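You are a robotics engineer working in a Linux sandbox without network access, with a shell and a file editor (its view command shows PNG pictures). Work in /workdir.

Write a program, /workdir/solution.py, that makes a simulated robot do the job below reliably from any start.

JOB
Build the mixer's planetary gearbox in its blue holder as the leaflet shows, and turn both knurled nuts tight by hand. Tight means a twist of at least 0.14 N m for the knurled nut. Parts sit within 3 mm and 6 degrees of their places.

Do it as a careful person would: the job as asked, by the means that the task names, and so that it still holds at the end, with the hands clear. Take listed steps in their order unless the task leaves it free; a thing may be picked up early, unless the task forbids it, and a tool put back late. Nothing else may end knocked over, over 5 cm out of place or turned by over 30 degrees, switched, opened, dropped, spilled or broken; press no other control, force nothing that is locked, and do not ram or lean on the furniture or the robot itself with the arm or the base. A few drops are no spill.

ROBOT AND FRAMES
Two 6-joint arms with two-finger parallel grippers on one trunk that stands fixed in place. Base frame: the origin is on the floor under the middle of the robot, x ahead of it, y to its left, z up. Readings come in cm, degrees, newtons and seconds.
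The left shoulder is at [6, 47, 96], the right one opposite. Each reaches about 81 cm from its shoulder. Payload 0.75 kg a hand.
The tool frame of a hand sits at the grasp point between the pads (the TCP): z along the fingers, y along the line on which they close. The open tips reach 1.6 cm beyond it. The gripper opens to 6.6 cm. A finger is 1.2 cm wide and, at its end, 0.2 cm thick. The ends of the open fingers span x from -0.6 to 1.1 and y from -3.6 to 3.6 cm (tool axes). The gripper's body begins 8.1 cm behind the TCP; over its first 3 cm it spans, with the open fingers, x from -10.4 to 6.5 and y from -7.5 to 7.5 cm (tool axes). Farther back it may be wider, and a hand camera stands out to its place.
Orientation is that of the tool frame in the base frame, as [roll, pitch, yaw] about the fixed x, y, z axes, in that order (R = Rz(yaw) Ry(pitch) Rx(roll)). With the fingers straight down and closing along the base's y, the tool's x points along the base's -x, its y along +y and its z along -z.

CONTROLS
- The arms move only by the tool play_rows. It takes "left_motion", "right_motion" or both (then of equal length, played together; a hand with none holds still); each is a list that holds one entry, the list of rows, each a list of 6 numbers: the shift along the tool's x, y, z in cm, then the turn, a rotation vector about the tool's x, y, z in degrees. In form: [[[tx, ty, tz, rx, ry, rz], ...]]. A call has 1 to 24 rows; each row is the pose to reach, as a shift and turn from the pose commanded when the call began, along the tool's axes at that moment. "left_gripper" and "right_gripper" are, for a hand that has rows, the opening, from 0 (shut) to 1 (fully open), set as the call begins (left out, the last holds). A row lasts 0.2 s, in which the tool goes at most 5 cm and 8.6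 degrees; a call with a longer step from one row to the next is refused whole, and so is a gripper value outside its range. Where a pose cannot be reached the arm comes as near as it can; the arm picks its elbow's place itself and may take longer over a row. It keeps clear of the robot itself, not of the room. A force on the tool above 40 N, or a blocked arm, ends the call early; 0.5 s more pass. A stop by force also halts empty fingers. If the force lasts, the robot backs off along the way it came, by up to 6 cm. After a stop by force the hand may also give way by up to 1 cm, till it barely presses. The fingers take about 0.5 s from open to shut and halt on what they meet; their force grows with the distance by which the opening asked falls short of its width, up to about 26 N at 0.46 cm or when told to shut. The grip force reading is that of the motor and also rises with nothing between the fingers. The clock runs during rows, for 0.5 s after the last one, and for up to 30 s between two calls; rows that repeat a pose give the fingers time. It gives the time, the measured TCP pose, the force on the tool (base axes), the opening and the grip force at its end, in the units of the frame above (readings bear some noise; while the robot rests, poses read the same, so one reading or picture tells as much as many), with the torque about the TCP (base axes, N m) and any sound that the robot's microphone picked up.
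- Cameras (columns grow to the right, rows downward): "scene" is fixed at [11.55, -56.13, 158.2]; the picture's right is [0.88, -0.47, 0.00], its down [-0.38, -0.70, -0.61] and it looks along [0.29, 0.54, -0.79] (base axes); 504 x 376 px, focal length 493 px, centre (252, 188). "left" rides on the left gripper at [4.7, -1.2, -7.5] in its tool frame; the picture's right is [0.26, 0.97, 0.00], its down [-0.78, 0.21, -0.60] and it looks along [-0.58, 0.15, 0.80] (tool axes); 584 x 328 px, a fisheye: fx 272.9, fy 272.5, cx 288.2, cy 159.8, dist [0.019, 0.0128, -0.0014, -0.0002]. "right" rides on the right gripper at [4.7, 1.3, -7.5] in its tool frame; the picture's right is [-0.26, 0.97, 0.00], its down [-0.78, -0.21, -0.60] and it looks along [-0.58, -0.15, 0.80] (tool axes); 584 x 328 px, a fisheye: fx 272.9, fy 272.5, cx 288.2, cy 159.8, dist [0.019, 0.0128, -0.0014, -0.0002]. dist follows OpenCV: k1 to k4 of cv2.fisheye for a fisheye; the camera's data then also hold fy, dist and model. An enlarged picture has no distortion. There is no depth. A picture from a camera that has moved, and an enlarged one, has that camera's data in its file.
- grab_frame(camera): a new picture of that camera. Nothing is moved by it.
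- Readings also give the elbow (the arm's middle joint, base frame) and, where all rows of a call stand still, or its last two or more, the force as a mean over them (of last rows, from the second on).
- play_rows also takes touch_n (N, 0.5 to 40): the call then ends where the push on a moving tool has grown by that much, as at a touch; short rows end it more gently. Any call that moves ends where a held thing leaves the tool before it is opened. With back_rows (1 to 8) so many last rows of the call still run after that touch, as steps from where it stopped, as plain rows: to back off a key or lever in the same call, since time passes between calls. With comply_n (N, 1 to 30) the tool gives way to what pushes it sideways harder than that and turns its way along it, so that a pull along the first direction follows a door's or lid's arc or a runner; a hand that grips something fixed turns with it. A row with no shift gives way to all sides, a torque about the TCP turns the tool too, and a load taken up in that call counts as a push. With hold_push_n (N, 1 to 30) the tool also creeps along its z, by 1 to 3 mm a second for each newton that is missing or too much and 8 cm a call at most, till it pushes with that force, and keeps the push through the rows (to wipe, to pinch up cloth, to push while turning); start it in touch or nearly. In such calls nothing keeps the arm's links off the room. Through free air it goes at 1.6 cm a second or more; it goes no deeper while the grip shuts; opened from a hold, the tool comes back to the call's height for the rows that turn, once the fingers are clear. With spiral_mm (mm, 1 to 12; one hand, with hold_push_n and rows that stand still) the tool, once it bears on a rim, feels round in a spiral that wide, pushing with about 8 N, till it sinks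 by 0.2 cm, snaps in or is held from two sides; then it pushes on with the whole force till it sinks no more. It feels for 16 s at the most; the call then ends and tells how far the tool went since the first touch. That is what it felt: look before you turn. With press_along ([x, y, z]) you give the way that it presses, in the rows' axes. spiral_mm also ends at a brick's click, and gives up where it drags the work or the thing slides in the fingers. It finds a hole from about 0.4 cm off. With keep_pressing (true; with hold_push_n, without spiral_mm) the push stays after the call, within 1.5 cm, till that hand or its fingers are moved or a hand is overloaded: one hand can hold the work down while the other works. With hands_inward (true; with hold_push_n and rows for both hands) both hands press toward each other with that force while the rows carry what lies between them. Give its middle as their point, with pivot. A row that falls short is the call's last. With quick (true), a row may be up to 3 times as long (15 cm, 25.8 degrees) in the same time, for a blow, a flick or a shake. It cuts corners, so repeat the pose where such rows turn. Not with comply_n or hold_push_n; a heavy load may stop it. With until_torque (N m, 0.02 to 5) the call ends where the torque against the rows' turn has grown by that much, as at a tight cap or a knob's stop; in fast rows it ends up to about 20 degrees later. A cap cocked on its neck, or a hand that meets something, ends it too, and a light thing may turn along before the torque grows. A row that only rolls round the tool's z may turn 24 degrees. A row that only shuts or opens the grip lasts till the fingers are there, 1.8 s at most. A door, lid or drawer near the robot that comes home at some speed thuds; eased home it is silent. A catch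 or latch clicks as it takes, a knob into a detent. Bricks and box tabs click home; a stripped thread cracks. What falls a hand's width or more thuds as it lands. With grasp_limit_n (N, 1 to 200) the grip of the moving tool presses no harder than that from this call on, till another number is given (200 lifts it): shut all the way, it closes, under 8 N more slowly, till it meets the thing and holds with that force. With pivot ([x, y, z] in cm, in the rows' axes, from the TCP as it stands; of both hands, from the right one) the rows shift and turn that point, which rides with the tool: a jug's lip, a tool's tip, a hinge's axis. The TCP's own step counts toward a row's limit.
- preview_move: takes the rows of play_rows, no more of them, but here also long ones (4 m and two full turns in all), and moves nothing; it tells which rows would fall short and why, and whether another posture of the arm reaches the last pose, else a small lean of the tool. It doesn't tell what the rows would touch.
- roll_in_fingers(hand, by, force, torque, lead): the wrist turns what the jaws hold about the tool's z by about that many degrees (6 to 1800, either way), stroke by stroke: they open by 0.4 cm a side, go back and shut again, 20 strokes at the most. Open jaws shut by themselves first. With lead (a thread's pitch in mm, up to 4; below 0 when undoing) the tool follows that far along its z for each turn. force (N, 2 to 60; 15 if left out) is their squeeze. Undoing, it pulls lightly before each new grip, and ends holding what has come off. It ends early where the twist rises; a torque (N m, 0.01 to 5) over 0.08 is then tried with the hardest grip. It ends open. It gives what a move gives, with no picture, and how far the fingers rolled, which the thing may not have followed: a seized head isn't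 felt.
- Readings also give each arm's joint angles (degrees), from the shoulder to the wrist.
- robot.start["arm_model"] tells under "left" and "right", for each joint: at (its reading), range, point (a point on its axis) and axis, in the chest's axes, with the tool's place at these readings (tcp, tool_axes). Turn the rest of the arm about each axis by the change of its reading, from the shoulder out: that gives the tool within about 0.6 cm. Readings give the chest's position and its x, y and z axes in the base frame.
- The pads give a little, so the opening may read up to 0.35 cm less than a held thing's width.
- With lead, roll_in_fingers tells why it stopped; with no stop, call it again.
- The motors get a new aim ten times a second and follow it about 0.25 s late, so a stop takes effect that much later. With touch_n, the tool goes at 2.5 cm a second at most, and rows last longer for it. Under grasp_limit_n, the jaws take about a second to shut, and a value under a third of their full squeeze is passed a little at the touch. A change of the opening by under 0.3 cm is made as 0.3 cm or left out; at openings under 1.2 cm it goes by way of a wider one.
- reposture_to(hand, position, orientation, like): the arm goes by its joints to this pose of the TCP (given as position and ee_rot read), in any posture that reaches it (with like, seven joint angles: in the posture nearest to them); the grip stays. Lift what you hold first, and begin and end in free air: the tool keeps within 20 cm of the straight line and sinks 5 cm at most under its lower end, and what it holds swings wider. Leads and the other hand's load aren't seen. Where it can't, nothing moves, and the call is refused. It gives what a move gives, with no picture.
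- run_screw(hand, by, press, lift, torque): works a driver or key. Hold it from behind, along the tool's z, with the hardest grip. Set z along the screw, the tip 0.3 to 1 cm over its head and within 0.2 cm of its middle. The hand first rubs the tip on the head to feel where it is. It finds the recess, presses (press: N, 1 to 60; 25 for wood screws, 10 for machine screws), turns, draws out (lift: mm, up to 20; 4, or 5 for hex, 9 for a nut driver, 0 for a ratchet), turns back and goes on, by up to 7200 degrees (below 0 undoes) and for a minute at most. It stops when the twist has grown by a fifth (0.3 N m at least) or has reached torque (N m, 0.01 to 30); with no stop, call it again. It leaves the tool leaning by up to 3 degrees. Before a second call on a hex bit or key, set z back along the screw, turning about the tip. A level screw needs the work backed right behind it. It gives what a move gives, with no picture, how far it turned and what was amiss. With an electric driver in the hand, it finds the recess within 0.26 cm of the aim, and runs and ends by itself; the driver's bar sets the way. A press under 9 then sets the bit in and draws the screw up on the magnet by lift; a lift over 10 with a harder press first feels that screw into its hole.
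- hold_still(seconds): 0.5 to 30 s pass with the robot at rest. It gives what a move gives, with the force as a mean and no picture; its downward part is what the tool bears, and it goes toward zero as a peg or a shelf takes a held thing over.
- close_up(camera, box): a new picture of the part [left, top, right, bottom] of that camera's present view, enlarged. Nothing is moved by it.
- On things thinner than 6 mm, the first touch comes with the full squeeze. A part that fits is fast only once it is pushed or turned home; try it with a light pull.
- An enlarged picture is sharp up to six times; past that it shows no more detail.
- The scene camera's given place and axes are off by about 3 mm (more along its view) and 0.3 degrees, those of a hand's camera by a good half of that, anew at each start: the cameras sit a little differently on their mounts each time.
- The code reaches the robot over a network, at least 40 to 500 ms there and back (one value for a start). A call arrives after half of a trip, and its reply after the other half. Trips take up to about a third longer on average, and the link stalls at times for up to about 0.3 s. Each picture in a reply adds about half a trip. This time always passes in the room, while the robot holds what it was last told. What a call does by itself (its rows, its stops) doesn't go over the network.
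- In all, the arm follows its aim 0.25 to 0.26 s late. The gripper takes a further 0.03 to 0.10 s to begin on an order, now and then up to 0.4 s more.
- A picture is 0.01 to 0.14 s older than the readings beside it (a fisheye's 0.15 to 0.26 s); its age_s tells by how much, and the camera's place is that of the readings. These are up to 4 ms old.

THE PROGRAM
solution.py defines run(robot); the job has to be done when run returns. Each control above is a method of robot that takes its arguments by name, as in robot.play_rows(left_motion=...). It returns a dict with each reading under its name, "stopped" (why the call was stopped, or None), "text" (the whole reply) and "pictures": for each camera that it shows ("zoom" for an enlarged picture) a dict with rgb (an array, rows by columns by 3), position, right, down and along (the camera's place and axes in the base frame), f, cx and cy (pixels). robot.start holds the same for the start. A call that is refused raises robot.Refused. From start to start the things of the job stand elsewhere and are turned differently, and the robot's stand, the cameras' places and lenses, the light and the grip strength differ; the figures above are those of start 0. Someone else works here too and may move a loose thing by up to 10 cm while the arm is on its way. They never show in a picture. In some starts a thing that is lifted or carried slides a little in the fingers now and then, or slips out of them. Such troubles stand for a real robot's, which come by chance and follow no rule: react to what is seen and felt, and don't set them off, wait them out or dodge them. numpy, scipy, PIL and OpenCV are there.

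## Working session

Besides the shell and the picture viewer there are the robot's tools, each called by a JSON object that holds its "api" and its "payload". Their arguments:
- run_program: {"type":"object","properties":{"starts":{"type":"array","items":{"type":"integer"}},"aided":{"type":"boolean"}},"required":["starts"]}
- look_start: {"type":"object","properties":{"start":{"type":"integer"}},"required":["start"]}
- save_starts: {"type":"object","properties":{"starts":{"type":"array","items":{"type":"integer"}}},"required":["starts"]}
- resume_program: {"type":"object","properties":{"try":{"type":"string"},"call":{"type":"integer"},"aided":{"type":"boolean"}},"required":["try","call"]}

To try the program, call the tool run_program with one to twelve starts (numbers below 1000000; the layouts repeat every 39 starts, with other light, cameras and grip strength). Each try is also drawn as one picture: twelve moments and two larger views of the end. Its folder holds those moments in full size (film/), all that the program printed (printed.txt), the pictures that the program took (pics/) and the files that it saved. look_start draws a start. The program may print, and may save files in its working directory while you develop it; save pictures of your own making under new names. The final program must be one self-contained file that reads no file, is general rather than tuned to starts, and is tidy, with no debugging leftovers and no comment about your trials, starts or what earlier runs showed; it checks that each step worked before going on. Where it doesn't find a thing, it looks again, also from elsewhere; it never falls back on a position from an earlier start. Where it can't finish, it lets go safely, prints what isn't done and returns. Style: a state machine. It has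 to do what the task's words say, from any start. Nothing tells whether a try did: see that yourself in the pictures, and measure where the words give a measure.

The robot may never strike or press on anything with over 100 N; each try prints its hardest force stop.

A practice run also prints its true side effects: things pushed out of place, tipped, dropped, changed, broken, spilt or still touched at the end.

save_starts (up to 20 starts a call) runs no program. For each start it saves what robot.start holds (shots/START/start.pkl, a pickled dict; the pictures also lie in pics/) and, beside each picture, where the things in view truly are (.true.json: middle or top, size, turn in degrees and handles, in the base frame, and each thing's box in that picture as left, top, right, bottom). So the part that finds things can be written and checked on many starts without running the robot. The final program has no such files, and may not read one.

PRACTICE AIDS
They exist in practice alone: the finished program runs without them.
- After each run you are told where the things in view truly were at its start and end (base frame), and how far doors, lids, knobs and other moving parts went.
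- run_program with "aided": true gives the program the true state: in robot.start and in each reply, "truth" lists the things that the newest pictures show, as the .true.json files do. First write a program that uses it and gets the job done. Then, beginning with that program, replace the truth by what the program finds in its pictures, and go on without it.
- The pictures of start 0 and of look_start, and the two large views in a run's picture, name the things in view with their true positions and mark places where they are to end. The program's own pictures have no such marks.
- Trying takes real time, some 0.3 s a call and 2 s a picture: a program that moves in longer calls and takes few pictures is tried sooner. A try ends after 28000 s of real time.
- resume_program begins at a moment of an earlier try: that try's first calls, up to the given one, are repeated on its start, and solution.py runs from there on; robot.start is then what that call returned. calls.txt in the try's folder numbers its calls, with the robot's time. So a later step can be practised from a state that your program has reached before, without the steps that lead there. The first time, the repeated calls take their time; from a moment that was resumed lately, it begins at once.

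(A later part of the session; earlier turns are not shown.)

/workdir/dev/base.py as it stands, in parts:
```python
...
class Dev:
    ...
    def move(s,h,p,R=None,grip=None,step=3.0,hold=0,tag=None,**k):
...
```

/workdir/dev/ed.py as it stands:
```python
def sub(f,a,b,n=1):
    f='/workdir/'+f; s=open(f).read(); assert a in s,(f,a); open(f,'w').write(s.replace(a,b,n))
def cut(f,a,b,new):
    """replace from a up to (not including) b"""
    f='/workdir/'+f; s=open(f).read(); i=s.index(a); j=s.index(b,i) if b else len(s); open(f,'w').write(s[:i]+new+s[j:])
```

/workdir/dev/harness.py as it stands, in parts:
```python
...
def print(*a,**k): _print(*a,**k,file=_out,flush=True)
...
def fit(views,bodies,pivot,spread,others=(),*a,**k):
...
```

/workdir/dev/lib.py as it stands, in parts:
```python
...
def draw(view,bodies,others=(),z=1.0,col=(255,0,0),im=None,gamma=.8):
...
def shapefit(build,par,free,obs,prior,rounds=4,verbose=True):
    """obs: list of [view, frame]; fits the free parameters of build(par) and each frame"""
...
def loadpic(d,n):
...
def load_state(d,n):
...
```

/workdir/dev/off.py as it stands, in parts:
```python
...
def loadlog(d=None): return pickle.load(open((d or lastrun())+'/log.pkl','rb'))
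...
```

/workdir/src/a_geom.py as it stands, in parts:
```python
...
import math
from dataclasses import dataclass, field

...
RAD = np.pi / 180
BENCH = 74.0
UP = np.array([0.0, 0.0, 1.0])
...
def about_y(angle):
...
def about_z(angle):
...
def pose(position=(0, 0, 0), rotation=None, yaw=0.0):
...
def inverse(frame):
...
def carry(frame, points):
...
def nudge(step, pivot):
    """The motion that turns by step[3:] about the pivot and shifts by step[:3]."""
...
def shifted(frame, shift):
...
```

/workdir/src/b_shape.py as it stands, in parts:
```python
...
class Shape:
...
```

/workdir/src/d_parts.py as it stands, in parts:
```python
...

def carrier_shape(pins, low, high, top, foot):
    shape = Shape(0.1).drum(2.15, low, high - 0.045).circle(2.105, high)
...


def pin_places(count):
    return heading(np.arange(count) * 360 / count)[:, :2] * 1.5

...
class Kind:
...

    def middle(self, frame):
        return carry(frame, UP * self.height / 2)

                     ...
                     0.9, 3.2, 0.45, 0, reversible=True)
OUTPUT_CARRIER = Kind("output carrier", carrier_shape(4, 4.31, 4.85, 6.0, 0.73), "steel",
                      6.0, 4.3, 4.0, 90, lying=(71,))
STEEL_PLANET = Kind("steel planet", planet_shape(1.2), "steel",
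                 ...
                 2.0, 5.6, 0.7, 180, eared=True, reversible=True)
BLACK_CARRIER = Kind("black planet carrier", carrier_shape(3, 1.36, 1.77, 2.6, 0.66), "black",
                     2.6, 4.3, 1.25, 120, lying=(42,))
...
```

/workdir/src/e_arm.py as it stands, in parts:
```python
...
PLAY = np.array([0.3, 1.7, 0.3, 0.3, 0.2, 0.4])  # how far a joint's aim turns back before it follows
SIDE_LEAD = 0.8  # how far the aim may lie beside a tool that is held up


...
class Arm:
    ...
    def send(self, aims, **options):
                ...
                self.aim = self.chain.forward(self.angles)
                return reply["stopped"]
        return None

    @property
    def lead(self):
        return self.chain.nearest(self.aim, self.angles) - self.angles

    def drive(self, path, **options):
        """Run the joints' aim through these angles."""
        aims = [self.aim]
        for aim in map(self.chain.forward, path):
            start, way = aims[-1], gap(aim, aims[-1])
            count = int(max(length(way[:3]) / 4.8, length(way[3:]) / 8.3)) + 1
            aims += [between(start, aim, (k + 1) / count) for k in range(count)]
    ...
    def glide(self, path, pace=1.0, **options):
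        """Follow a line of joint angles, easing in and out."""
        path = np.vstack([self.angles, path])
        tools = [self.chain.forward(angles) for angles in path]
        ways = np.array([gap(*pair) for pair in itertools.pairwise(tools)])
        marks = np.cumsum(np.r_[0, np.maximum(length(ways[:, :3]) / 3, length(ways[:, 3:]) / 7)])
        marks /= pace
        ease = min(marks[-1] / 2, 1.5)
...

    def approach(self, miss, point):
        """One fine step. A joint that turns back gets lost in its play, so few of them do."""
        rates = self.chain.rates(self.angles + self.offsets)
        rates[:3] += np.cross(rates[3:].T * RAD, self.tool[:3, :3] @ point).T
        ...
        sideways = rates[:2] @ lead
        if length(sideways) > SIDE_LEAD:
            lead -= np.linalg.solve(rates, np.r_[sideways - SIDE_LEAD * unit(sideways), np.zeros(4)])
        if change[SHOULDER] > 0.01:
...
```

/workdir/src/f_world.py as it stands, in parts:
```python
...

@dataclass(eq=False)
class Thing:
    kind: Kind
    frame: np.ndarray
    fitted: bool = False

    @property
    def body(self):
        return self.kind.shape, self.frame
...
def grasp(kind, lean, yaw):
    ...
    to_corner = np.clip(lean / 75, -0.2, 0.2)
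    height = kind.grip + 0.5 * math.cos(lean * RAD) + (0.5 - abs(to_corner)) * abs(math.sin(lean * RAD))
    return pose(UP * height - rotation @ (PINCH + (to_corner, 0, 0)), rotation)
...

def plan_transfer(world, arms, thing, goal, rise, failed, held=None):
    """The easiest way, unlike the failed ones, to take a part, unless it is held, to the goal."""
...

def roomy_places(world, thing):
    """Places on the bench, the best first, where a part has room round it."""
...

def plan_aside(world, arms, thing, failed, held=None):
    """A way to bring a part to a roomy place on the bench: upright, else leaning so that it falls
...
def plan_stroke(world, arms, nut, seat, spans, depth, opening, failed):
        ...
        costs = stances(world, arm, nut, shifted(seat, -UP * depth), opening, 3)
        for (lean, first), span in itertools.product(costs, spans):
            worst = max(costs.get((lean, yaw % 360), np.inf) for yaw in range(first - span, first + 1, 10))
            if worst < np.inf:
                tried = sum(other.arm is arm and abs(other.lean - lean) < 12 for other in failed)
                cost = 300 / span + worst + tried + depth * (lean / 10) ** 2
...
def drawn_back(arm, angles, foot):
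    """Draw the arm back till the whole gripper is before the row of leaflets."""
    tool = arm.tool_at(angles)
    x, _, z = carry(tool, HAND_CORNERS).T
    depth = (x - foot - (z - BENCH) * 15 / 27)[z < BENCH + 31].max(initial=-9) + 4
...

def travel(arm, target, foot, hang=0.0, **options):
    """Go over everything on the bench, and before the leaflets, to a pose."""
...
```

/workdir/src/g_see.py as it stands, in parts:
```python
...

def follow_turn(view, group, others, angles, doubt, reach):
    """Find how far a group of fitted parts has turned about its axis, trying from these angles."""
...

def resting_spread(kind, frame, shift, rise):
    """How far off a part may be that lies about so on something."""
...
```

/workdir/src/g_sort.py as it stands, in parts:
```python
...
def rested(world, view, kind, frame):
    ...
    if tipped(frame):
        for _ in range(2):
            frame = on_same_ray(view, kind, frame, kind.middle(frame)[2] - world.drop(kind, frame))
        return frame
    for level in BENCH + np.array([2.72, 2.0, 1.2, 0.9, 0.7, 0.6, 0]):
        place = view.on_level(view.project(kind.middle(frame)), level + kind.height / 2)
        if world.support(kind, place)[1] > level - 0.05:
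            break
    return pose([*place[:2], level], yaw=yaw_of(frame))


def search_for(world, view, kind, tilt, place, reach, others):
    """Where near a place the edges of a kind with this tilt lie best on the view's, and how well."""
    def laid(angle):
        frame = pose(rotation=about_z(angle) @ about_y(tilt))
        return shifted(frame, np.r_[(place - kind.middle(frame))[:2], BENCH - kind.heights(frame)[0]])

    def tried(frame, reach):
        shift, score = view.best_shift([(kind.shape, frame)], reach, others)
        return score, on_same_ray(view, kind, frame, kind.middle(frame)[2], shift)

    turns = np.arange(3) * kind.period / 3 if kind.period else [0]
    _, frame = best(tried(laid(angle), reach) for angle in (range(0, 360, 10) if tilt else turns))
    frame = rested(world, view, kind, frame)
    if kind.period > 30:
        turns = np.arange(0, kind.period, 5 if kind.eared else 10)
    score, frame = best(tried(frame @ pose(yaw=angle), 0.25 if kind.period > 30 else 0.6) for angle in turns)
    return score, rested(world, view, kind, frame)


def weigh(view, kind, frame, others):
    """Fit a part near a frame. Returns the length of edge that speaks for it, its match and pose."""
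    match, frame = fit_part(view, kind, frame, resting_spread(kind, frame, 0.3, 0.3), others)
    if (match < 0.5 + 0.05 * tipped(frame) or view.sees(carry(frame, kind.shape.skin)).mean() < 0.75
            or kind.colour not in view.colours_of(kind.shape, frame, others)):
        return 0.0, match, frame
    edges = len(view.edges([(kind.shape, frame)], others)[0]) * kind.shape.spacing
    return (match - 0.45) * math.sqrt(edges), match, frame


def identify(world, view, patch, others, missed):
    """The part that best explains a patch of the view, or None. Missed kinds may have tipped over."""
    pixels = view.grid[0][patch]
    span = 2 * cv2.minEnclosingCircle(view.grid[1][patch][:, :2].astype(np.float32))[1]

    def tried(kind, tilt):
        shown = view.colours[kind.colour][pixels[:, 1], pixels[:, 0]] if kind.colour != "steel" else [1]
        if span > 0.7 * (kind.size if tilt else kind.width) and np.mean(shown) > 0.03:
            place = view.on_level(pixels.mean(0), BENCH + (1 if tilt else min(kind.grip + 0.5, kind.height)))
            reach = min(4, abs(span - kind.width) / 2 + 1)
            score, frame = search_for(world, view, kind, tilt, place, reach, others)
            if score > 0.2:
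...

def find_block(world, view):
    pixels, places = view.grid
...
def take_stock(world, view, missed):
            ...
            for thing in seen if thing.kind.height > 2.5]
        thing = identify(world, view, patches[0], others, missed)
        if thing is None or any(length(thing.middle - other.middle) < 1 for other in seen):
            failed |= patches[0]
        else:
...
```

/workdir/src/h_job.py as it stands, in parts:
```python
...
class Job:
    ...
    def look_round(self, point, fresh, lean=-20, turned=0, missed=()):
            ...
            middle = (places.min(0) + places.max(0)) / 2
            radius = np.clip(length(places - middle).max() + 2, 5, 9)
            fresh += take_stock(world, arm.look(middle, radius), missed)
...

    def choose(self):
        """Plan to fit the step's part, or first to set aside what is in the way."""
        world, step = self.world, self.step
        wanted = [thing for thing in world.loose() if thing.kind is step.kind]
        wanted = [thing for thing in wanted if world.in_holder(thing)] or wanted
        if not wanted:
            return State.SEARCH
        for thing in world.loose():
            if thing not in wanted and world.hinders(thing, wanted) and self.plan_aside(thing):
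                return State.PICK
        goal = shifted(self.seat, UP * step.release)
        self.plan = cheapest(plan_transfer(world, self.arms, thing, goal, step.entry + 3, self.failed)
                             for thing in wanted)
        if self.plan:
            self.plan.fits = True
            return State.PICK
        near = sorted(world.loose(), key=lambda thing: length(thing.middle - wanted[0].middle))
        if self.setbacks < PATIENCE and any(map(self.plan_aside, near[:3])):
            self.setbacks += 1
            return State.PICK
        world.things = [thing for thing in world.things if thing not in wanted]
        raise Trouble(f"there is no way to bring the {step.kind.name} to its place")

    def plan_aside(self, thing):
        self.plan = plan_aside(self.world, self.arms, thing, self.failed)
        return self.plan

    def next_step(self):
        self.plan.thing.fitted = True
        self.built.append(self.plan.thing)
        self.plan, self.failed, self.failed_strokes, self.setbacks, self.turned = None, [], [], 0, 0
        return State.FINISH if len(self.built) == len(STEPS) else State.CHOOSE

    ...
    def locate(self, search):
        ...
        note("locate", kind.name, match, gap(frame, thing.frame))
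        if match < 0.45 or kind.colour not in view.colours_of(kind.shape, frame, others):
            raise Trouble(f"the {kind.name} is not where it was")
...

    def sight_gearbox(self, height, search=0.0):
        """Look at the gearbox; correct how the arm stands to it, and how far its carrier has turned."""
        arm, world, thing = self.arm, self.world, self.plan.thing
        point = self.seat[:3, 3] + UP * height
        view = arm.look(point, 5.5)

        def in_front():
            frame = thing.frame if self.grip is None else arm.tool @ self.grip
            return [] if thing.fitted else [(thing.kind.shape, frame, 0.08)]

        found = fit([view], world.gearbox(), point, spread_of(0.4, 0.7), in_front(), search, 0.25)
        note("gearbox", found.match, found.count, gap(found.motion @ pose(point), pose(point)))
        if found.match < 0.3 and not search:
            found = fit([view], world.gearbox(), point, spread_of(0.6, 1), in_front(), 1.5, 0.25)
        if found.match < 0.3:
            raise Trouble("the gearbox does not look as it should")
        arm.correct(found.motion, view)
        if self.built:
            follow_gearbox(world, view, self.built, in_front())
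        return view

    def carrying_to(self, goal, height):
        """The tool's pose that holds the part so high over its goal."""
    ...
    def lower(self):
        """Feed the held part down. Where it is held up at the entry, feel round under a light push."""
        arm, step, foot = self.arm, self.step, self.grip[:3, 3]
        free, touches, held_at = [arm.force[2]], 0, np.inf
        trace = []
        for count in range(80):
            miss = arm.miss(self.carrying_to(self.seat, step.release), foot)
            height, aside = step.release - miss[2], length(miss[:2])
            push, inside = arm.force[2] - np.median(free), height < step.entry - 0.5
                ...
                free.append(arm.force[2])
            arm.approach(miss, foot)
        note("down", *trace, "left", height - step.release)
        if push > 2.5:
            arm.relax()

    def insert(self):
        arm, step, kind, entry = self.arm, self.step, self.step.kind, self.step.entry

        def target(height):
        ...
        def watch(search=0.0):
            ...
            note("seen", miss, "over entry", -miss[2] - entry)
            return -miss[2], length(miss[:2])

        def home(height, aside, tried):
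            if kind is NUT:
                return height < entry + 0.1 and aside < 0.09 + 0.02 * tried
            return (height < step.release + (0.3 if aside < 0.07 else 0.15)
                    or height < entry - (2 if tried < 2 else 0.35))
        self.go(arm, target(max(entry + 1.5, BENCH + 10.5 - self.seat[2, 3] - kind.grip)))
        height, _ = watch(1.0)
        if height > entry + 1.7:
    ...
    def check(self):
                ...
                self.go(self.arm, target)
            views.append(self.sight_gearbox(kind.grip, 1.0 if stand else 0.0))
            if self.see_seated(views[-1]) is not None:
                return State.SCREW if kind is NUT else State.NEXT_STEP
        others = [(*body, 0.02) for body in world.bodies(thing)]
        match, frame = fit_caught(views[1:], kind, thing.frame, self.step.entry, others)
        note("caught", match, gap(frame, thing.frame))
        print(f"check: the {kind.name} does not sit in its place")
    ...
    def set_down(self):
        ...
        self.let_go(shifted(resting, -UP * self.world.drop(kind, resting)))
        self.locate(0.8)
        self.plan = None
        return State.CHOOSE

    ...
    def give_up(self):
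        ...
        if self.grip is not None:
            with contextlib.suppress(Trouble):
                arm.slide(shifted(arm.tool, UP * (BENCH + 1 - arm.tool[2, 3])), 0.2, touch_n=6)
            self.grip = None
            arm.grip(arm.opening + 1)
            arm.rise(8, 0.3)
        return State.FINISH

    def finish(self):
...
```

```bash
cd /workdir; rm -rf /tmp/src_bak3; cp -r src /tmp/src_bak3; python3 - <<'E'
exec(open('dev/ed.py').read())
# ---- arm
f='src/e_arm.py'
sub(f,'''SIDE_LEAD = 0.8  # how far the aim may lie beside a tool that is held up
''','')
sub(f,'''                return reply["stopped"]
        return None
''','''                return reply["stopped"]
            if "out of reach" in reply["text"]:
                self.aim_here(reply)
                return "out of reach"
        return None

    def aim_here(self, reply):
        """Set the motors' aim, which is not known after a row fell short, to where the tool is."""
        self.aim = self.chain.forward(self.angles)
        self.note(self.robot.reposture_to(
            hand=self.name, position=reply[self.name + "_position"],
            orientation=reply[self.name + "_ee_rot"], like=reply[self.name + "_joint angles"]))
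''')
sub(f,'''        path = np.vstack([self.angles, path])
''','''        path = np.vstack([self.angles, path])
        low, high = self.chain.limits
        if np.abs(np.diff(path, axis=0)).max() > 35 or not ((low < path) & (path < high))[1:].all():
            raise Trouble("the joints cannot follow this way")
''')
sub(f,'''    def approach(self, miss, point):
        """One fine step. A joint that turns back gets lost in its play, so few of them do."""
''','''    def approach(self, miss, point, side_lead=0.8):
        """One fine step. A joint that turns back gets lost in its play, so few of them do. The aim
        gets at most so far beside a tool that is held up."""
        if length(miss[:2]) > 4 or length(miss[3:]) > 25:
            raise Trouble("the arm is far from its place")
''')
sub(f,'length(sideways) > SIDE_LEAD','length(sideways) > side_lead')
sub(f,'sideways - SIDE_LEAD * unit','sideways - side_lead * unit')
# ---- world
f='src/f_world.py'
sub(f,'''    fitted: bool = False

''','''    fitted: bool = False
    set_aside: bool = False

''')
sub(f,'kind.grip + 0.5 * math.cos(lean * RAD) +','kind.grip + 0.5 * abs(math.cos(lean * RAD)) +')
cut(f,'def plan_transfer','def roomy_places','''def plan_transfer(world, arms, thing, start, goal, rise, failed, held=None):
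    """The easiest way, unlike the failed ones, to take a part, unless it is held, to the goal."""
    kind, plans = thing.kind, []
    steepest = 110 if tipped(start) and tipped(goal) else 60 if tipped(start) else 50
    for arm in arms:
        if held:
            picks = {(held.lean, held.pick_yaw): 0}
        else:
            picks = stances(world, arm, thing, start, open_for(kind), 5, range(-steepest, steepest + 1, 5))
        places = stances(world, arm, thing, goal, kind.width + 0.5, rise, sorted({lean for lean, _ in picks}))
        for (lean, pick_yaw), (same, place_yaw) in itertools.product(picks, places):
            if lean == same and not (kind.eared and (pick_yaw - place_yaw) % 180):
                plan = Plan(arm, thing, goal, lean, pick_yaw, place_yaw)
                plan.cost = picks[lean, pick_yaw] + places[lean, place_yaw] + sum(map(plan.likeness, failed))
                plans.append(plan)
    return cheapest(plans)


''')
cut(f,'def plan_aside','@dataclass\nclass Stroke','''def plan_aside(world, arms, thing, failed, held=None, onward=None):
    """A way to bring a part to a roomy place on the bench: upright, else leaning so that it falls
    upright, else as it lies. With onward, only to poses for which that gives a further plan."""
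    kind = thing.kind
    rounds = [[about_z(yaw) for yaw in ((0, 45, 90, 135) if kind.eared else (0,))]]
    if tipped(thing.frame) or held and abs(held.lean) > 30:
        tilt = 30 if kind.reversible else kind.lying[0] if kind.lying else 0
        rounds.append([about_z(yaw) @ about_y(tilt) for yaw in range(0, 360, 45)])
        if kind is OUTPUT_CARRIER and tipped(thing.frame):  # it hardly stands on its shaft
            rounds.reverse()
    for turns, place in itertools.product(rounds, list(itertools.islice(roomy_places(world, thing), 8))):
        plans = []
        for turned in turns:
            goal = pose(rotation=turned)
            goal = shifted(goal, place - kind.middle(goal) * (1, 1, 0) - UP * kind.heights(goal)[0])
            plan = plan_transfer(world, arms, thing, thing.frame, goal, 5, failed, held)
            if plan and onward:
                further = onward(thing, tilted_to(goal, 0, place) if kind.reversible else goal)
                plan = further and replace(plan, cost=plan.cost + further.cost)
            plans.append(plan)
        if any(plans):
            return cheapest(plans)
    return None


''')
sub(f,'''        for (lean, first), span in itertools.product(costs, spans):
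            worst = max(costs.get((lean, yaw % 360), np.inf) for yaw in range(first - span, first + 1, 10))
            if worst < np.inf:
''','''        angles = {stance: arm.angles_for(tool_for(NUT, seat, *stance)) for stance in costs}
        for (lean, first), span in itertools.product(costs, spans):
            way = [(lean, yaw % 360) for yaw in range(first - span, first + 1, 10)]
            worst = max(costs.get(stance, np.inf) for stance in way)
            if worst < np.inf and np.abs(np.diff([angles[stance] for stance in way], axis=0)).max() < 20:
''')
cut(f,'    tool = arm.tool_at(angles)\n    x, _, z','def travel','''    for _ in range(2):
        x, _, z = carry(arm.tool_at(angles), HAND_CORNERS).T
        depth = (x - foot - (z - BENCH) * 15 / 27)[z < BENCH + 31].max(initial=-9) + 4
        if depth > 0:
            angles = angles + np.r_[np.linalg.solve(arm.chain.rates(angles)[:3, :3], (-depth, 0, 0)), 0, 0, 0]
    return angles


''')
sub('src/a_geom.py','import dataclass, field','import dataclass, field, replace')
# ---- see
f='src/g_see.py'
cut(f,'def follow_turn','def resting_spread','''def move(things, motion):
    for thing in things:
        thing.frame = motion @ thing.frame


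def find_turn(view, group, parts, others, angles, doubt, reach):
    """The motion by which a group among the parts has turned about its axis, tried from these angles."""
    pivot, spread = group[0].frame[:3, 3], spread_of([0.03, 0.03, 0.002], [0.01, 0.01, doubt])
    others = others + [(*thing.body, 0.02) for thing in parts if thing not in group]

    def tried(angle):
        start = nudge(np.r_[0, 0, 0, 0, 0, angle], pivot)
        bodies = [(thing.kind.shape, start @ thing.frame) for thing in group]
        found = fit([view], bodies, pivot, spread, others, reach=reach)
        return (found.match - 0.25) * found.count - 6 * (angle != 0), found.motion @ start

    match, motion = best(map(tried, angles))
    note("turned", group[0].kind.name, match, gap(motion @ group[0].frame, group[0].frame))
    return motion


def fit_gearbox(view, holder, built, in_front, point, search):
    """How well the gearbox matches a view, the motion by which it appears moved, and its parts'
    poses. It has some play in its holder, and the carrier on top turns freely with its planets."""
    motion, parts = np.eye(4), [replace(thing) for thing in built]
    casing = [thing for thing in parts if thing.kind.eared]
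    carriers = [[thing for thing in parts[carrier:] if not thing.kind.eared]
                for carrier, covered in ((2, 7), (8, 13)) if carrier < len(parts) <= covered]
    for search in (search, 0):
        bodies = [(HOLDER, motion @ holder)] + [thing.body for thing in parts]
        found = fit([view], bodies, point, spread_of(0.4, 0.7), in_front, search, 0.25)
        note("gearbox", found.match, found.count, gap(found.motion @ pose(point), pose(point)))
        motion = found.motion @ motion
        move(parts, found.motion)
        others = [*in_front, (HOLDER, motion @ holder, 0)]
        if casing:
            move(parts, find_turn(view, casing, parts, others, (0, -3, 3), 1, 0.15))
        for group in carriers:
            move(group, find_turn(view, group, parts, others, range(-40, 41, 8), 3, 0.12))
        if found.match > 0.5:
            break
    return found.match, motion, [inverse(motion) @ thing.frame for thing in parts]


''')
# ---- job
f='src/h_job.py'
cut(f,'    def choose(self):','    def next_step','''    def choose(self):
        """Plan to fit the step's part; if that cannot be done at once, to move it or another part."""
        world, arms, kind = self.world, self.arms, self.step.kind
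        wanted = [thing for thing in world.loose() if thing.kind is kind]
        wanted = [thing for thing in wanted if world.in_holder(thing)] or wanted
        if not wanted:
            return State.SEARCH
        others = [thing for thing in world.loose() if thing not in wanted]
        near = sorted((thing for thing in others if not thing.set_aside),
                      key=lambda thing: length(thing.middle - wanted[0].middle))[:3]

        def plans():
            yield from (plan_aside(world, arms, thing, self.failed)
                        for thing in others if world.hinders(thing, wanted))
            yield cheapest(self.plan_fitting(thing, thing.frame) for thing in wanted)
            self.setbacks += 1
            if self.setbacks < PATIENCE:
                yield plan_aside(world, arms, wanted[0], self.failed, onward=self.plan_fitting)
                yield from (plan_aside(world, arms, thing, self.failed) for thing in near)

        self.plan = next(filter(None, plans()), None)
        if self.plan is None:
            world.things = [thing for thing in world.things if thing not in wanted]
            raise Trouble(f"there is no way to bring the {kind.name} to its place")
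        return State.PICK

    def plan_fitting(self, thing, start):
        goal = shifted(self.seat, UP * self.step.release)
        plan = plan_transfer(self.world, self.arms, thing, start, goal, self.step.entry + 3, self.failed)
        return plan and replace(plan, fits=True)

''')
cut(f,'    def sight_gearbox','    def carrying_to','''    def sight_gearbox(self, height, search=0.0):
        """Look at the gearbox; correct how the arm stands to it, and how its parts have turned. Once
        the arm knows about where it stands, a poor match, as of a tilted gearbox, changes nothing."""
        arm, thing = self.arm, self.plan.thing
        point = self.seat[:3, 3] + UP * height
        view = arm.look(point, 5.5)
        in_front = [(thing.kind.shape, thing.frame if self.grip is None else arm.tool @ self.grip, 0.08)]
        for reach in (search, search + 1):
            match, motion, frames = fit_gearbox(view, self.world.holder, self.built, in_front, point, reach)
            if match > (0.3 if search else 0.42):
                arm.correct(motion, view)
                for part, frame in zip(self.built, frames):
                    part.frame = pose([*frame[:2, 3], part.frame[2, 3]], yaw=yaw_of(frame))
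                return view
        if search:
            raise Trouble("the gearbox does not look as it should")
        return view

''')
sub(f,'''        arm, step, foot = self.arm, self.step, self.grip[:3, 3]
        free, touches, held_at = [arm.force[2]], 0, np.inf
''','''        arm, step = self.arm, self.step
        free, touches, held_at, height = [arm.force[2]], 0, np.inf, np.inf
''')
sub(f,'''            miss = arm.miss(self.carrying_to(self.seat, step.release), foot)
''','''            guided = height < step.entry - 0.35  # then it is the gripped end that has to be steered
            point = carry(self.grip, UP * step.kind.grip * guided)
            miss = arm.miss(self.carrying_to(self.seat, step.release), point)
''')
sub(f,'''            arm.approach(miss, foot)
''','''            arm.approach(miss, point, 0.55 if guided else 0.8)
''')
sub(f,'''        if push > 2.5:
            arm.relax()

''','''        if push > 2.5:
            arm.relax()
        if guided and step.kind in (BLACK_CARRIER, BRONZE_PLANET) or False:
            pass

''')
sub(f,'''        if guided and step.kind in (BLACK_CARRIER, BRONZE_PLANET) or False:
            pass

''','''        if height < step.entry - 0.35 and step.kind in (BLACK_CARRIER, BRONZE_PLANET):
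            self.centre_carrier()

    def centre_carrier(self):
        """The black carrier floats between the planets, and the next ring only goes over it while it
        is on the axis. Bring it there by the part in the fingers."""
        floating, foot = self.built[8:], self.grip[:3, 3]
        if floating:
            move(floating, pose((self.built[0].frame - floating[0].frame)[:3, 3] * (1, 1, 0)))
        aside = self.arm.miss(self.carrying_to(self.seat, 0), foot)[:3] * (1, 1, 0)
        note("centre", aside)
        self.arm.settle(shifted(self.arm.tool, aside), foot, 0.06)

''')
sub(f,'''            return -miss[2], length(miss[:2])

        def home(height, aside, tried):
            if kind is NUT:
                return height < entry + 0.1 and aside < 0.09 + 0.02 * tried
''','''            return -miss[2], length(miss[:2]), length(miss[3:5])

        def home(height, aside, tilt, tried):
            if kind is NUT:
                return height < entry + 0.1 and aside < 0.09 + 0.02 * tried
            if kind.eared and tilt > 6:  # on one stud only
                return False
''')
sub(f,'height, _ = watch(1.0)','height = watch(1.0)[0]')
sub(f,'''            views.append(self.sight_gearbox(kind.grip, 1.0 if stand else 0.0))
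            if self.see_seated(views[-1]) is not None:
                return State.SCREW if kind is NUT else State.NEXT_STEP
        others = [(*body, 0.02) for body in world.bodies(thing)]
        match, frame = fit_caught(views[1:], kind, thing.frame, self.step.entry, others)
''','''            with contextlib.suppress(Trouble):
                views.append(self.sight_gearbox(kind.grip, 1.0 if stand else 0.0))
                if self.see_seated(views[-1]) is not None:
                    return State.SCREW if kind is NUT else State.NEXT_STEP
        others = [(*body, 0.02) for body in world.bodies(thing)]
        match, frame = fit_caught(views[1:] or views, kind, thing.frame, self.step.entry, others)
''')
sub(f,'''        self.locate(0.8)
        self.plan = None
''','''        self.locate(0.8)
        self.plan, plan.thing.set_aside = None, True
''')
E
grep -n "in_front\|thing.fitted" src/h_job.py; cat > /tmp/sh.py <<'E'
exec(open('/workdir/dev/lib.py').read())
obs=[]
for d,ns,T in (('040_start19',(102,110,145,105),load_state('runs/040_start19',303).world.things),):
    T=[t.frame for t in T if t.kind is OUTPUT_CARRIER][0]; L=loadlog('runs/'+d)
    for n in ns:
        v=View(loadpic('runs/'+d,n),[l for l in L if l.get('fit')==n][0]['frame'])
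        m,F=best(refine([v],OUTPUT_CARRIER,T@pose(yaw=a),spread_of(.5,4),search=1.5) for a in range(0,90,10)); print(n,m,gap(F,T)); obs.append([v,F])
def build(p):
    s=Shape(0.1).drum(p['R'],p['lo'],p['hi']-0.045).circle(p['R']-.045,p['hi'])
    s.tube(p['r'],p['z'],p['lo']).barrel(p['r'],p['z'],p['lo']).circle(p['r'],p['z'])
    s.tube(p['t'],p['b'],p['z']).barrel(p['t'],p['b']+.1,p['z']).circle(p['c'],p['b'])
    for at in pin_places(4): s.pin(0.29,p['hi'],p['top'],at)
    return s
par=dict(R=2.15,lo=4.31,hi=4.85,top=6.0,r=.745,z=1.45,t=.68,b=0.03,c=.58)
par=shapefit(build,par,['r','z','t','b','c'],obs,spread_of(.2,2),6)
ims=[draw(v,[(build(par),F)],z=1.3) for v,F in obs[:3]]
cv2.imwrite('v/a.png',np.hstack(ims)[...,::-1])
E
python3 /tmp/sh.py
```

```text
172:        world.things = [thing for thing in world.things if thing.fitted or not vanished(wide, thing)]
176:            known = [thing for thing in world.things if thing.fitted or thing.kind is BLOCK] + fresh
243:        self.plan.thing.fitted = True
330:        in_front = [(thing.kind.shape, thing.frame if self.grip is None else arm.tool @ self.grip, 0.08)]
332:            match, motion, frames = fit_gearbox(view, self.world.holder, self.built, in_front, point, reach)
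102 0.5975858914703155 [ 0.33 -0.05 -0.2  -1.02 -1.25 -0.44]
110 0.5760206038013379 [ 0.37 -0.03 -0.27 -0.88 -1.43 -0.37]
145 0.4670250451693979 [ 0.22 -0.12 -0.37 -0.54 -1.37  0.18]
105 0.0 [0. 0. 0. 0. 0. 0.]
r=0.726 z=1.504 t=0.669 b=0.030 c=0.580 match 0.44
```

View /workdir/v/a.png

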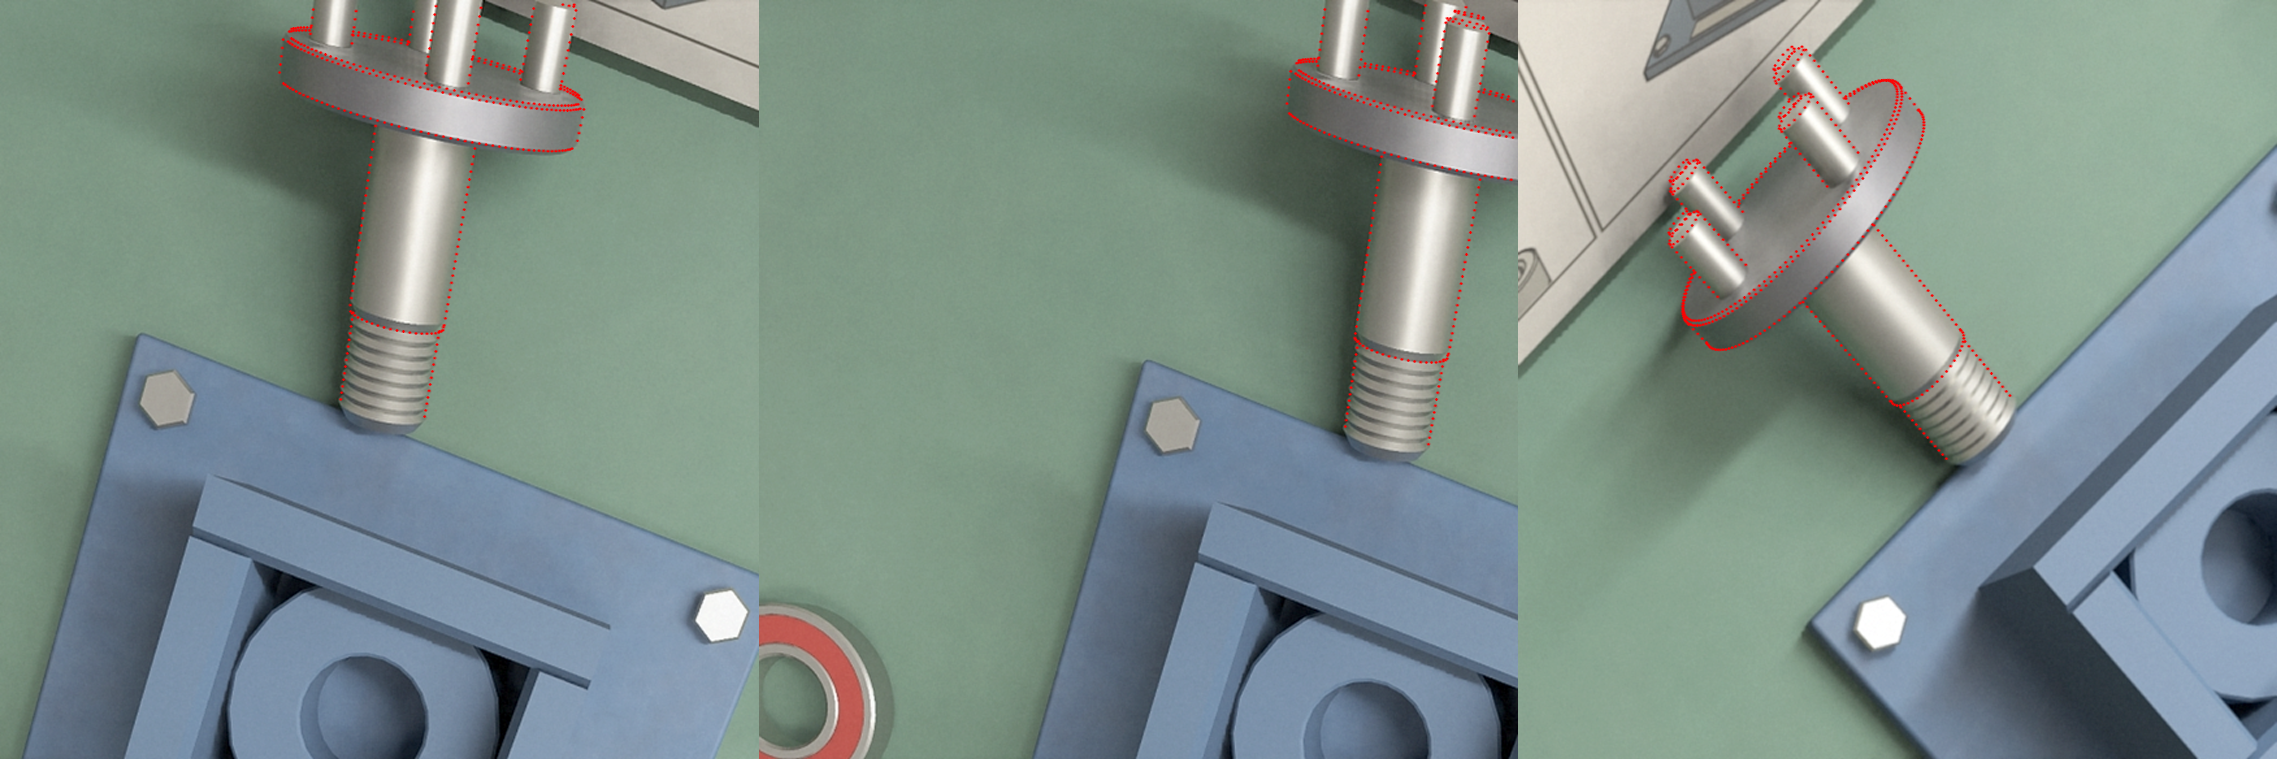

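```bash
cd /workdir; cat >> /tmp/sh.py <<'E'
par=shapefit(build,par,['r','z','t','lo','top','hi'],obs[:3],spread_of(.2,2),6)
ims=[]
for v,F in obs[:3]:
    S=build(par)
    for k in range(3): f=fit([v],[(S,F)],F[:3,3],spread_of(.3,3),reach=.2); F=f.motion@F
    print(f.match)
    pts,px,nr=v.edges([(S,F)]); pl,cl=v.steps_across(px,nr,3); m=(cl*(abs(pl)<1.5)).max(1)
    im=cv2.resize(v.rgb,None,fx=2,fy=2,interpolation=cv2.INTER_CUBIC)
    for u,q in zip((px+.5)*2-.5,m): cv2.circle(im,tuple(np.round(u*16).astype(int)),20,(255,0,0) if q<.3 else (255,255,0) if q<.6 else (0,0,255),-1,cv2.LINE_AA,4)
    c=np.clip((px.mean(0)*2).astype(int)-(320,300),0,None); ims.append(cv2.copyMakeBorder(im,0,700,0,700,0)[c[1]:c[1]+750,c[0]:c[0]+700])
cv2.imwrite('v/a.png',np.hstack(ims)[...,::-1])
E
python3 /tmp/sh.py
```

```text
102 0.5975858914703155 [ 0.33 -0.05 -0.2  -1.02 -1.25 -0.44]
110 0.5760206038013379 [ 0.37 -0.03 -0.27 -0.88 -1.43 -0.37]
145 0.4670250451693979 [ 0.22 -0.12 -0.37 -0.54 -1.37  0.18]
105 0.0 [0. 0. 0. 0. 0. 0.]
r=0.726 z=1.504 t=0.669 b=0.030 c=0.580 match 0.44
r=0.723 z=1.562 t=0.670 lo=4.366 top=5.997 hi=4.890 match 0.59
0.6151992060015863
0.6142560722562822
0.554905734115018
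```

View /workdir/v/a.png

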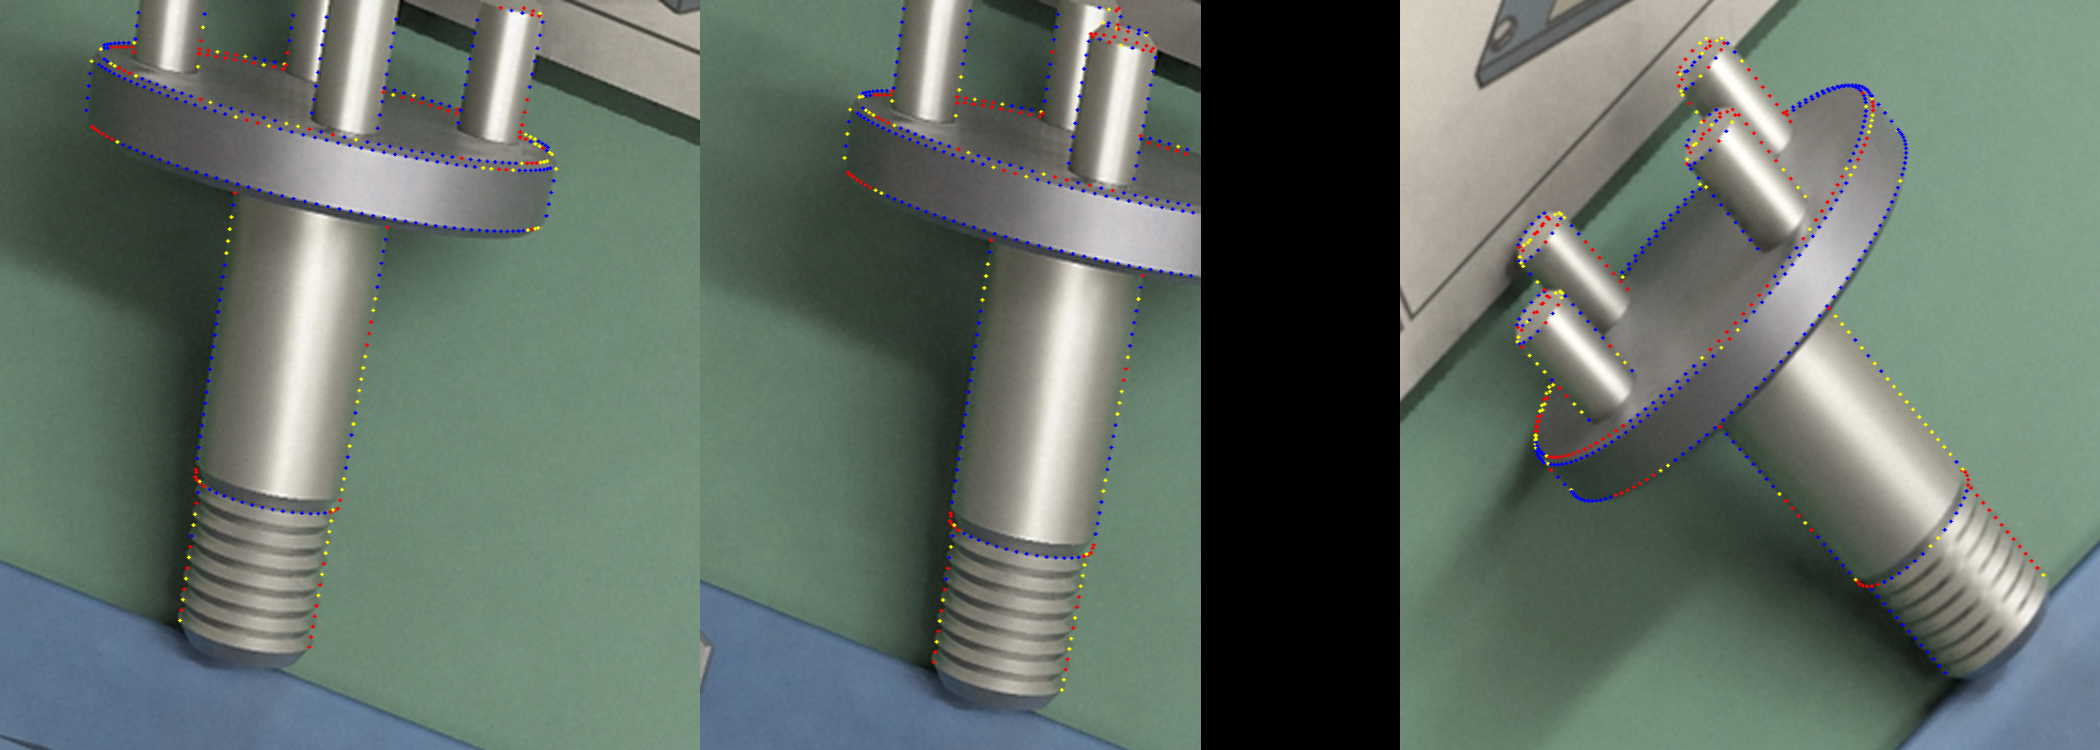

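```bash
cd /workdir; python3 - <<'E'
exec(open('dev/ed.py').read())
f='src/d_parts.py'
cut(f,'def carrier_shape','def pin_places','''def carrier_shape(pins, low, high, top, *shaft):
    """The shaft is given by pieces: radius, lower and upper end."""
    shape = Shape(0.1).drum(2.15, low, high - 0.045).circle(2.105, high)
    for radius, lower, upper in shaft:
        shape.tube(radius, lower - 0.1, upper).barrel(radius, lower, upper).circle(radius + 0.01, lower)
    for at in pin_places(pins):
        shape.pin(0.29, high, top, at)
    return shape


''')
sub(f,'''OUTPUT_CARRIER = Kind("output carrier", carrier_shape(4, 4.31, 4.85, 6.0, 0.73), "steel",
                      6.0, 4.3, 4.0, 90, lying=(71,))''','''OUTPUT_CARRIER = Kind("output carrier", carrier_shape(4, 4.31, 4.85, 6.0, (0.67, 0.1, 1.5), (0.725, 1.52, 4.31)),
                      "steel", 6.0, 4.3, 4.0, 90, lying=(71,))''')
sub(f,'carrier_shape(3, 1.36, 1.77, 2.6, 0.66)','carrier_shape(3, 1.36, 1.77, 2.6, (0.65, 0.1, 1.36))')
sub(f,'''    def middle(self, frame):
''','''    def least_match(self, frame):
        """Chance lays many edges of a small part that lies on its side, and few of a large one."""
        return 0.5 if not tipped(frame) else 0.55 if self.size < 4 else 0.43

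    def middle(self, frame):
''')
f='src/g_sort.py'
cut(f,'def search_for','def find_block','''def search_for(world, view, kind, tilt, place, reach, others):
    """The poses near a place in which the edges of a kind with this tilt lie best on the view's."""
    def laid(angle):
        frame = pose(rotation=about_z(angle) @ about_y(tilt))
        return shifted(frame, np.r_[(place - kind.middle(frame))[:2], BENCH - kind.heights(frame)[0]])

    def tried(frame, reach, grain=0.06):
        shift, score = view.best_shift([(kind.shape, frame)], reach, others, grain)
        return score, on_same_ray(view, kind, frame, kind.middle(frame)[2], shift)

    turns = np.arange(3) * kind.period / 3 if kind.period else [0]
    if tilt:
        tries = [tried(laid(angle), reach, 0.12) for angle in range(0, 360, 6)]
        peaks = [now for last, now, following in zip(tries[-1:] + tries, tries, tries[1:] + tries)
                 if now[0] >= max(last[0], following[0])]
        starts = sorted(peaks, key=lambda entry: -entry[0])[:3]
    else:
        starts = [best(tried(laid(angle), reach) for angle in turns)]
    if kind.period > 30:
        turns = np.arange(0, kind.period, 5 if kind.eared else 10)
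    for _, frame in starts:
        frame = rested(world, view, kind, frame)
        score, frame = best(tried(frame @ pose(yaw=angle), 0.25 if kind.period > 30 else 0.6) for angle in turns)
        if score > (0.13 if tilt else 0.2):
            yield rested(world, view, kind, frame)


def weigh(view, kind, frame, others):
    """Fit a part near a frame. Returns the length of edge that speaks for it, its match and pose."""
    match, frame = fit_part(view, kind, frame, resting_spread(kind, frame, 0.3, 0.3), others)
    if (match < kind.least_match(frame) or view.sees(carry(frame, kind.shape.skin)).mean() < 0.75
            or kind.colour not in view.colours_of(kind.shape, frame, others)):
        return 0.0, match, frame
    edges = len(view.edges([(kind.shape, frame)], others)[0]) * kind.shape.spacing
    return (match + 0.05 - kind.least_match(frame)) * math.sqrt(edges), match, frame


def identify(world, view, patch, others, seen, missed):
    """The new part that best explains a patch of the view, or None. Missed kinds may have tipped over."""
    pixels = view.grid[0][patch]
    span = 2 * cv2.minEnclosingCircle(view.grid[1][patch][:, :2].astype(np.float32))[1]
    tries = [(0, 0, None)]
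    for kind, tilt in [(kind, 0) for kind in PARTS] + [(kind, tilt) for kind in missed for tilt in kind.lying]:
        shown = view.colours[kind.colour][pixels[:, 1], pixels[:, 0]] if kind.colour != "steel" else [1]
        if span > 0.7 * (min(kind.size, 5) if tilt else kind.width) and np.mean(shown) > 0.03:
            place = view.on_level(pixels.mean(0), BENCH + (1 if tilt else min(kind.grip + 0.5, kind.height)))
            reach = min(4, abs(span - kind.width) / 2 + 1 + bool(tilt))
            for frame in search_for(world, view, kind, tilt, place, reach, others):
                evidence, match, frame = weigh(view, kind, frame, others)
                if all(length(kind.middle(frame) - other.middle) > 1 for other in seen):
                    tries.append((evidence, match, Thing(kind, frame)))
    note("  ident", "%.1f" % span, *("%s:%.0f/%.2f/%.2f" % (t[2].kind.name, tilt_of(t[2].frame), t[1], t[0]) for t in sorted(tries, key=lambda t: (-t[0], -t[1]))[:3] if t[1]))
    return best(tries)[2]


''')
sub(f,'''identify(world, view, patches[0], others, missed)
        if thing is None or any(length(thing.middle - other.middle) < 1 for other in seen):
''','''identify(world, view, patches[0], others, seen, missed)
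        if thing is None:
''')
f='src/h_job.py'
sub(f,'radius = np.clip(length(places - middle).max() + 2, 5, 9)','radius = np.clip(length(places - middle).max() + 2 + 1.5 * (OUTPUT_CARRIER in missed), 5, 9)')
sub(f,'if match < 0.45 or kind.colour','if match < kind.least_match(frame) - 0.05 or kind.colour')
E
cat > /tmp/ly.py <<'E'
exec(open('/workdir/dev/lib.py').read())
import time
for d,st,ns in (('040_start19',303,(102,110,145,117,133,135)),('040_start0',186,(197,201))):
    L=loadlog('runs/'+d)
    for n in ns:
        j=load_state('runs/'+d,st); w=j.world; w.things=[t for t in w.things if t.kind is not OUTPUT_CARRIER and not (t.fitted and n<200 and st==303)]
        l=[l for l in L if l.get('fit')==n][0]
        v=View(loadpic('runs/'+d,n),l['frame']); v.blockers=[(fingers(s),f,g) for s,f,g in l['others'] if isinstance(s,float)]
        t0=time.time(); print('==',n); seen=take_stock(w,v,[OUTPUT_CARRIER]); print([(t.kind.name,t.middle,round(tilt_of(t.frame))) for t in seen],'%.1f s'%(time.time()-t0))
E
python3 /tmp/ly.py | cut -c1-200
```

```text
== 102
  ident 6.2 output carrier:71/0.62/1.57 motor pinion:0/0.24/0.00 output carrier:70/0.23/0.00
  ident 0.9 motor pinion:0/0.22/0.00
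  ident 0.9 motor pinion:0/0.32/0.00
[('output carrier', array([52.28, -8.  , 75.36]), 71)] 2.0 s
== 110
  ident 6.0 output carrier:71/0.58/1.21 output carrier:0/0.29/0.00 motor pinion:0/0.29/0.00
  ident 2.9 large bearing:0/0.84/0.00 motor pinion:0/0.31/0.00 small bearing:0/0.26/0.00
  ident 0.9 motor pinion:0/0.30/0.00
[('output carrier', array([52.29, -7.98, 75.36]), 71)] 1.8 s
== 145
  ident 6.1 output carrier:71/0.50/0.91 steel planet:0/0.27/0.00 black planet carrier:0/0.16/0.00
  ident 0.9 motor pinion:0/0.31/0.00
[('output carrier', array([52.12, -8.06, 75.35]), 71)] 2.0 s
== 117
  ident 5.6 output carrier:71/0.43/0.00 output carrier:74/0.33/0.00 output carrier:69/0.31/0.00
  ident 2.6 knurled nut:0/0.75/1.02 bronze planet:0/0.41/0.00 steel planet:0/0.36/0.00
  ident 0.9 motor pinion:0/0.22/0.00
[('knurled nut', array([ 43.5 , -18.06,  74.76]), 0)] 1.5 s
== 133
  ident 4.7 output carrier:1/0.31/0.00 output carrier:76/0.27/0.00 output carrier:74/0.22/0.00
  ident 2.4 bronze planet:0/0.83/1.13 steel planet:0/0.76/0.00 knurled nut:0/0.37/0.00
[('bronze planet', array([29.9 , -9.69, 74.28]), 0)] 1.2 s
== 135
  ident 12.3 steel planet:0/0.76/0.00 output carrier:67/0.27/0.00 motor pinion:1/0.24/0.00
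  ident 2.3 bronze planet:0/0.82/1.13 steel planet:0/0.77/0.00 knurled nut:0/0.32/0.00
[('bronze planet', array([ 29.18, -22.04,  74.87]), 0)] 1.9 s
== 197
  ident 6.6 output carrier:71/0.66/2.26 steel planet:1/0.76/0.97 output carrier:72/0.31/0.00
  ident 2.1 steel planet:1/0.76/0.98 motor pinion:0/0.27/0.00
  ident 1.8 steel planet:0/0.20/0.00
[('output carrier', array([ 40.79, -37.91,  75.48]), 71), ('steel planet', array([ 42.02, -35.69,  74.56]), 1)] 2.4 s
== 201
  ident 6.6 output carrier:71/0.64/2.07 steel planet:0/0.93/1.31 motor pinion:0/0.40/0.00
  ident 2.3 steel planet:0/0.93/1.31 motor pinion:0/0.40/0.00
[('output carrier', array([ 40.84, -37.88,  75.56]), 71), ('steel planet', array([ 42.05, -35.65,  74.59]), 0)] 2.3 s
```

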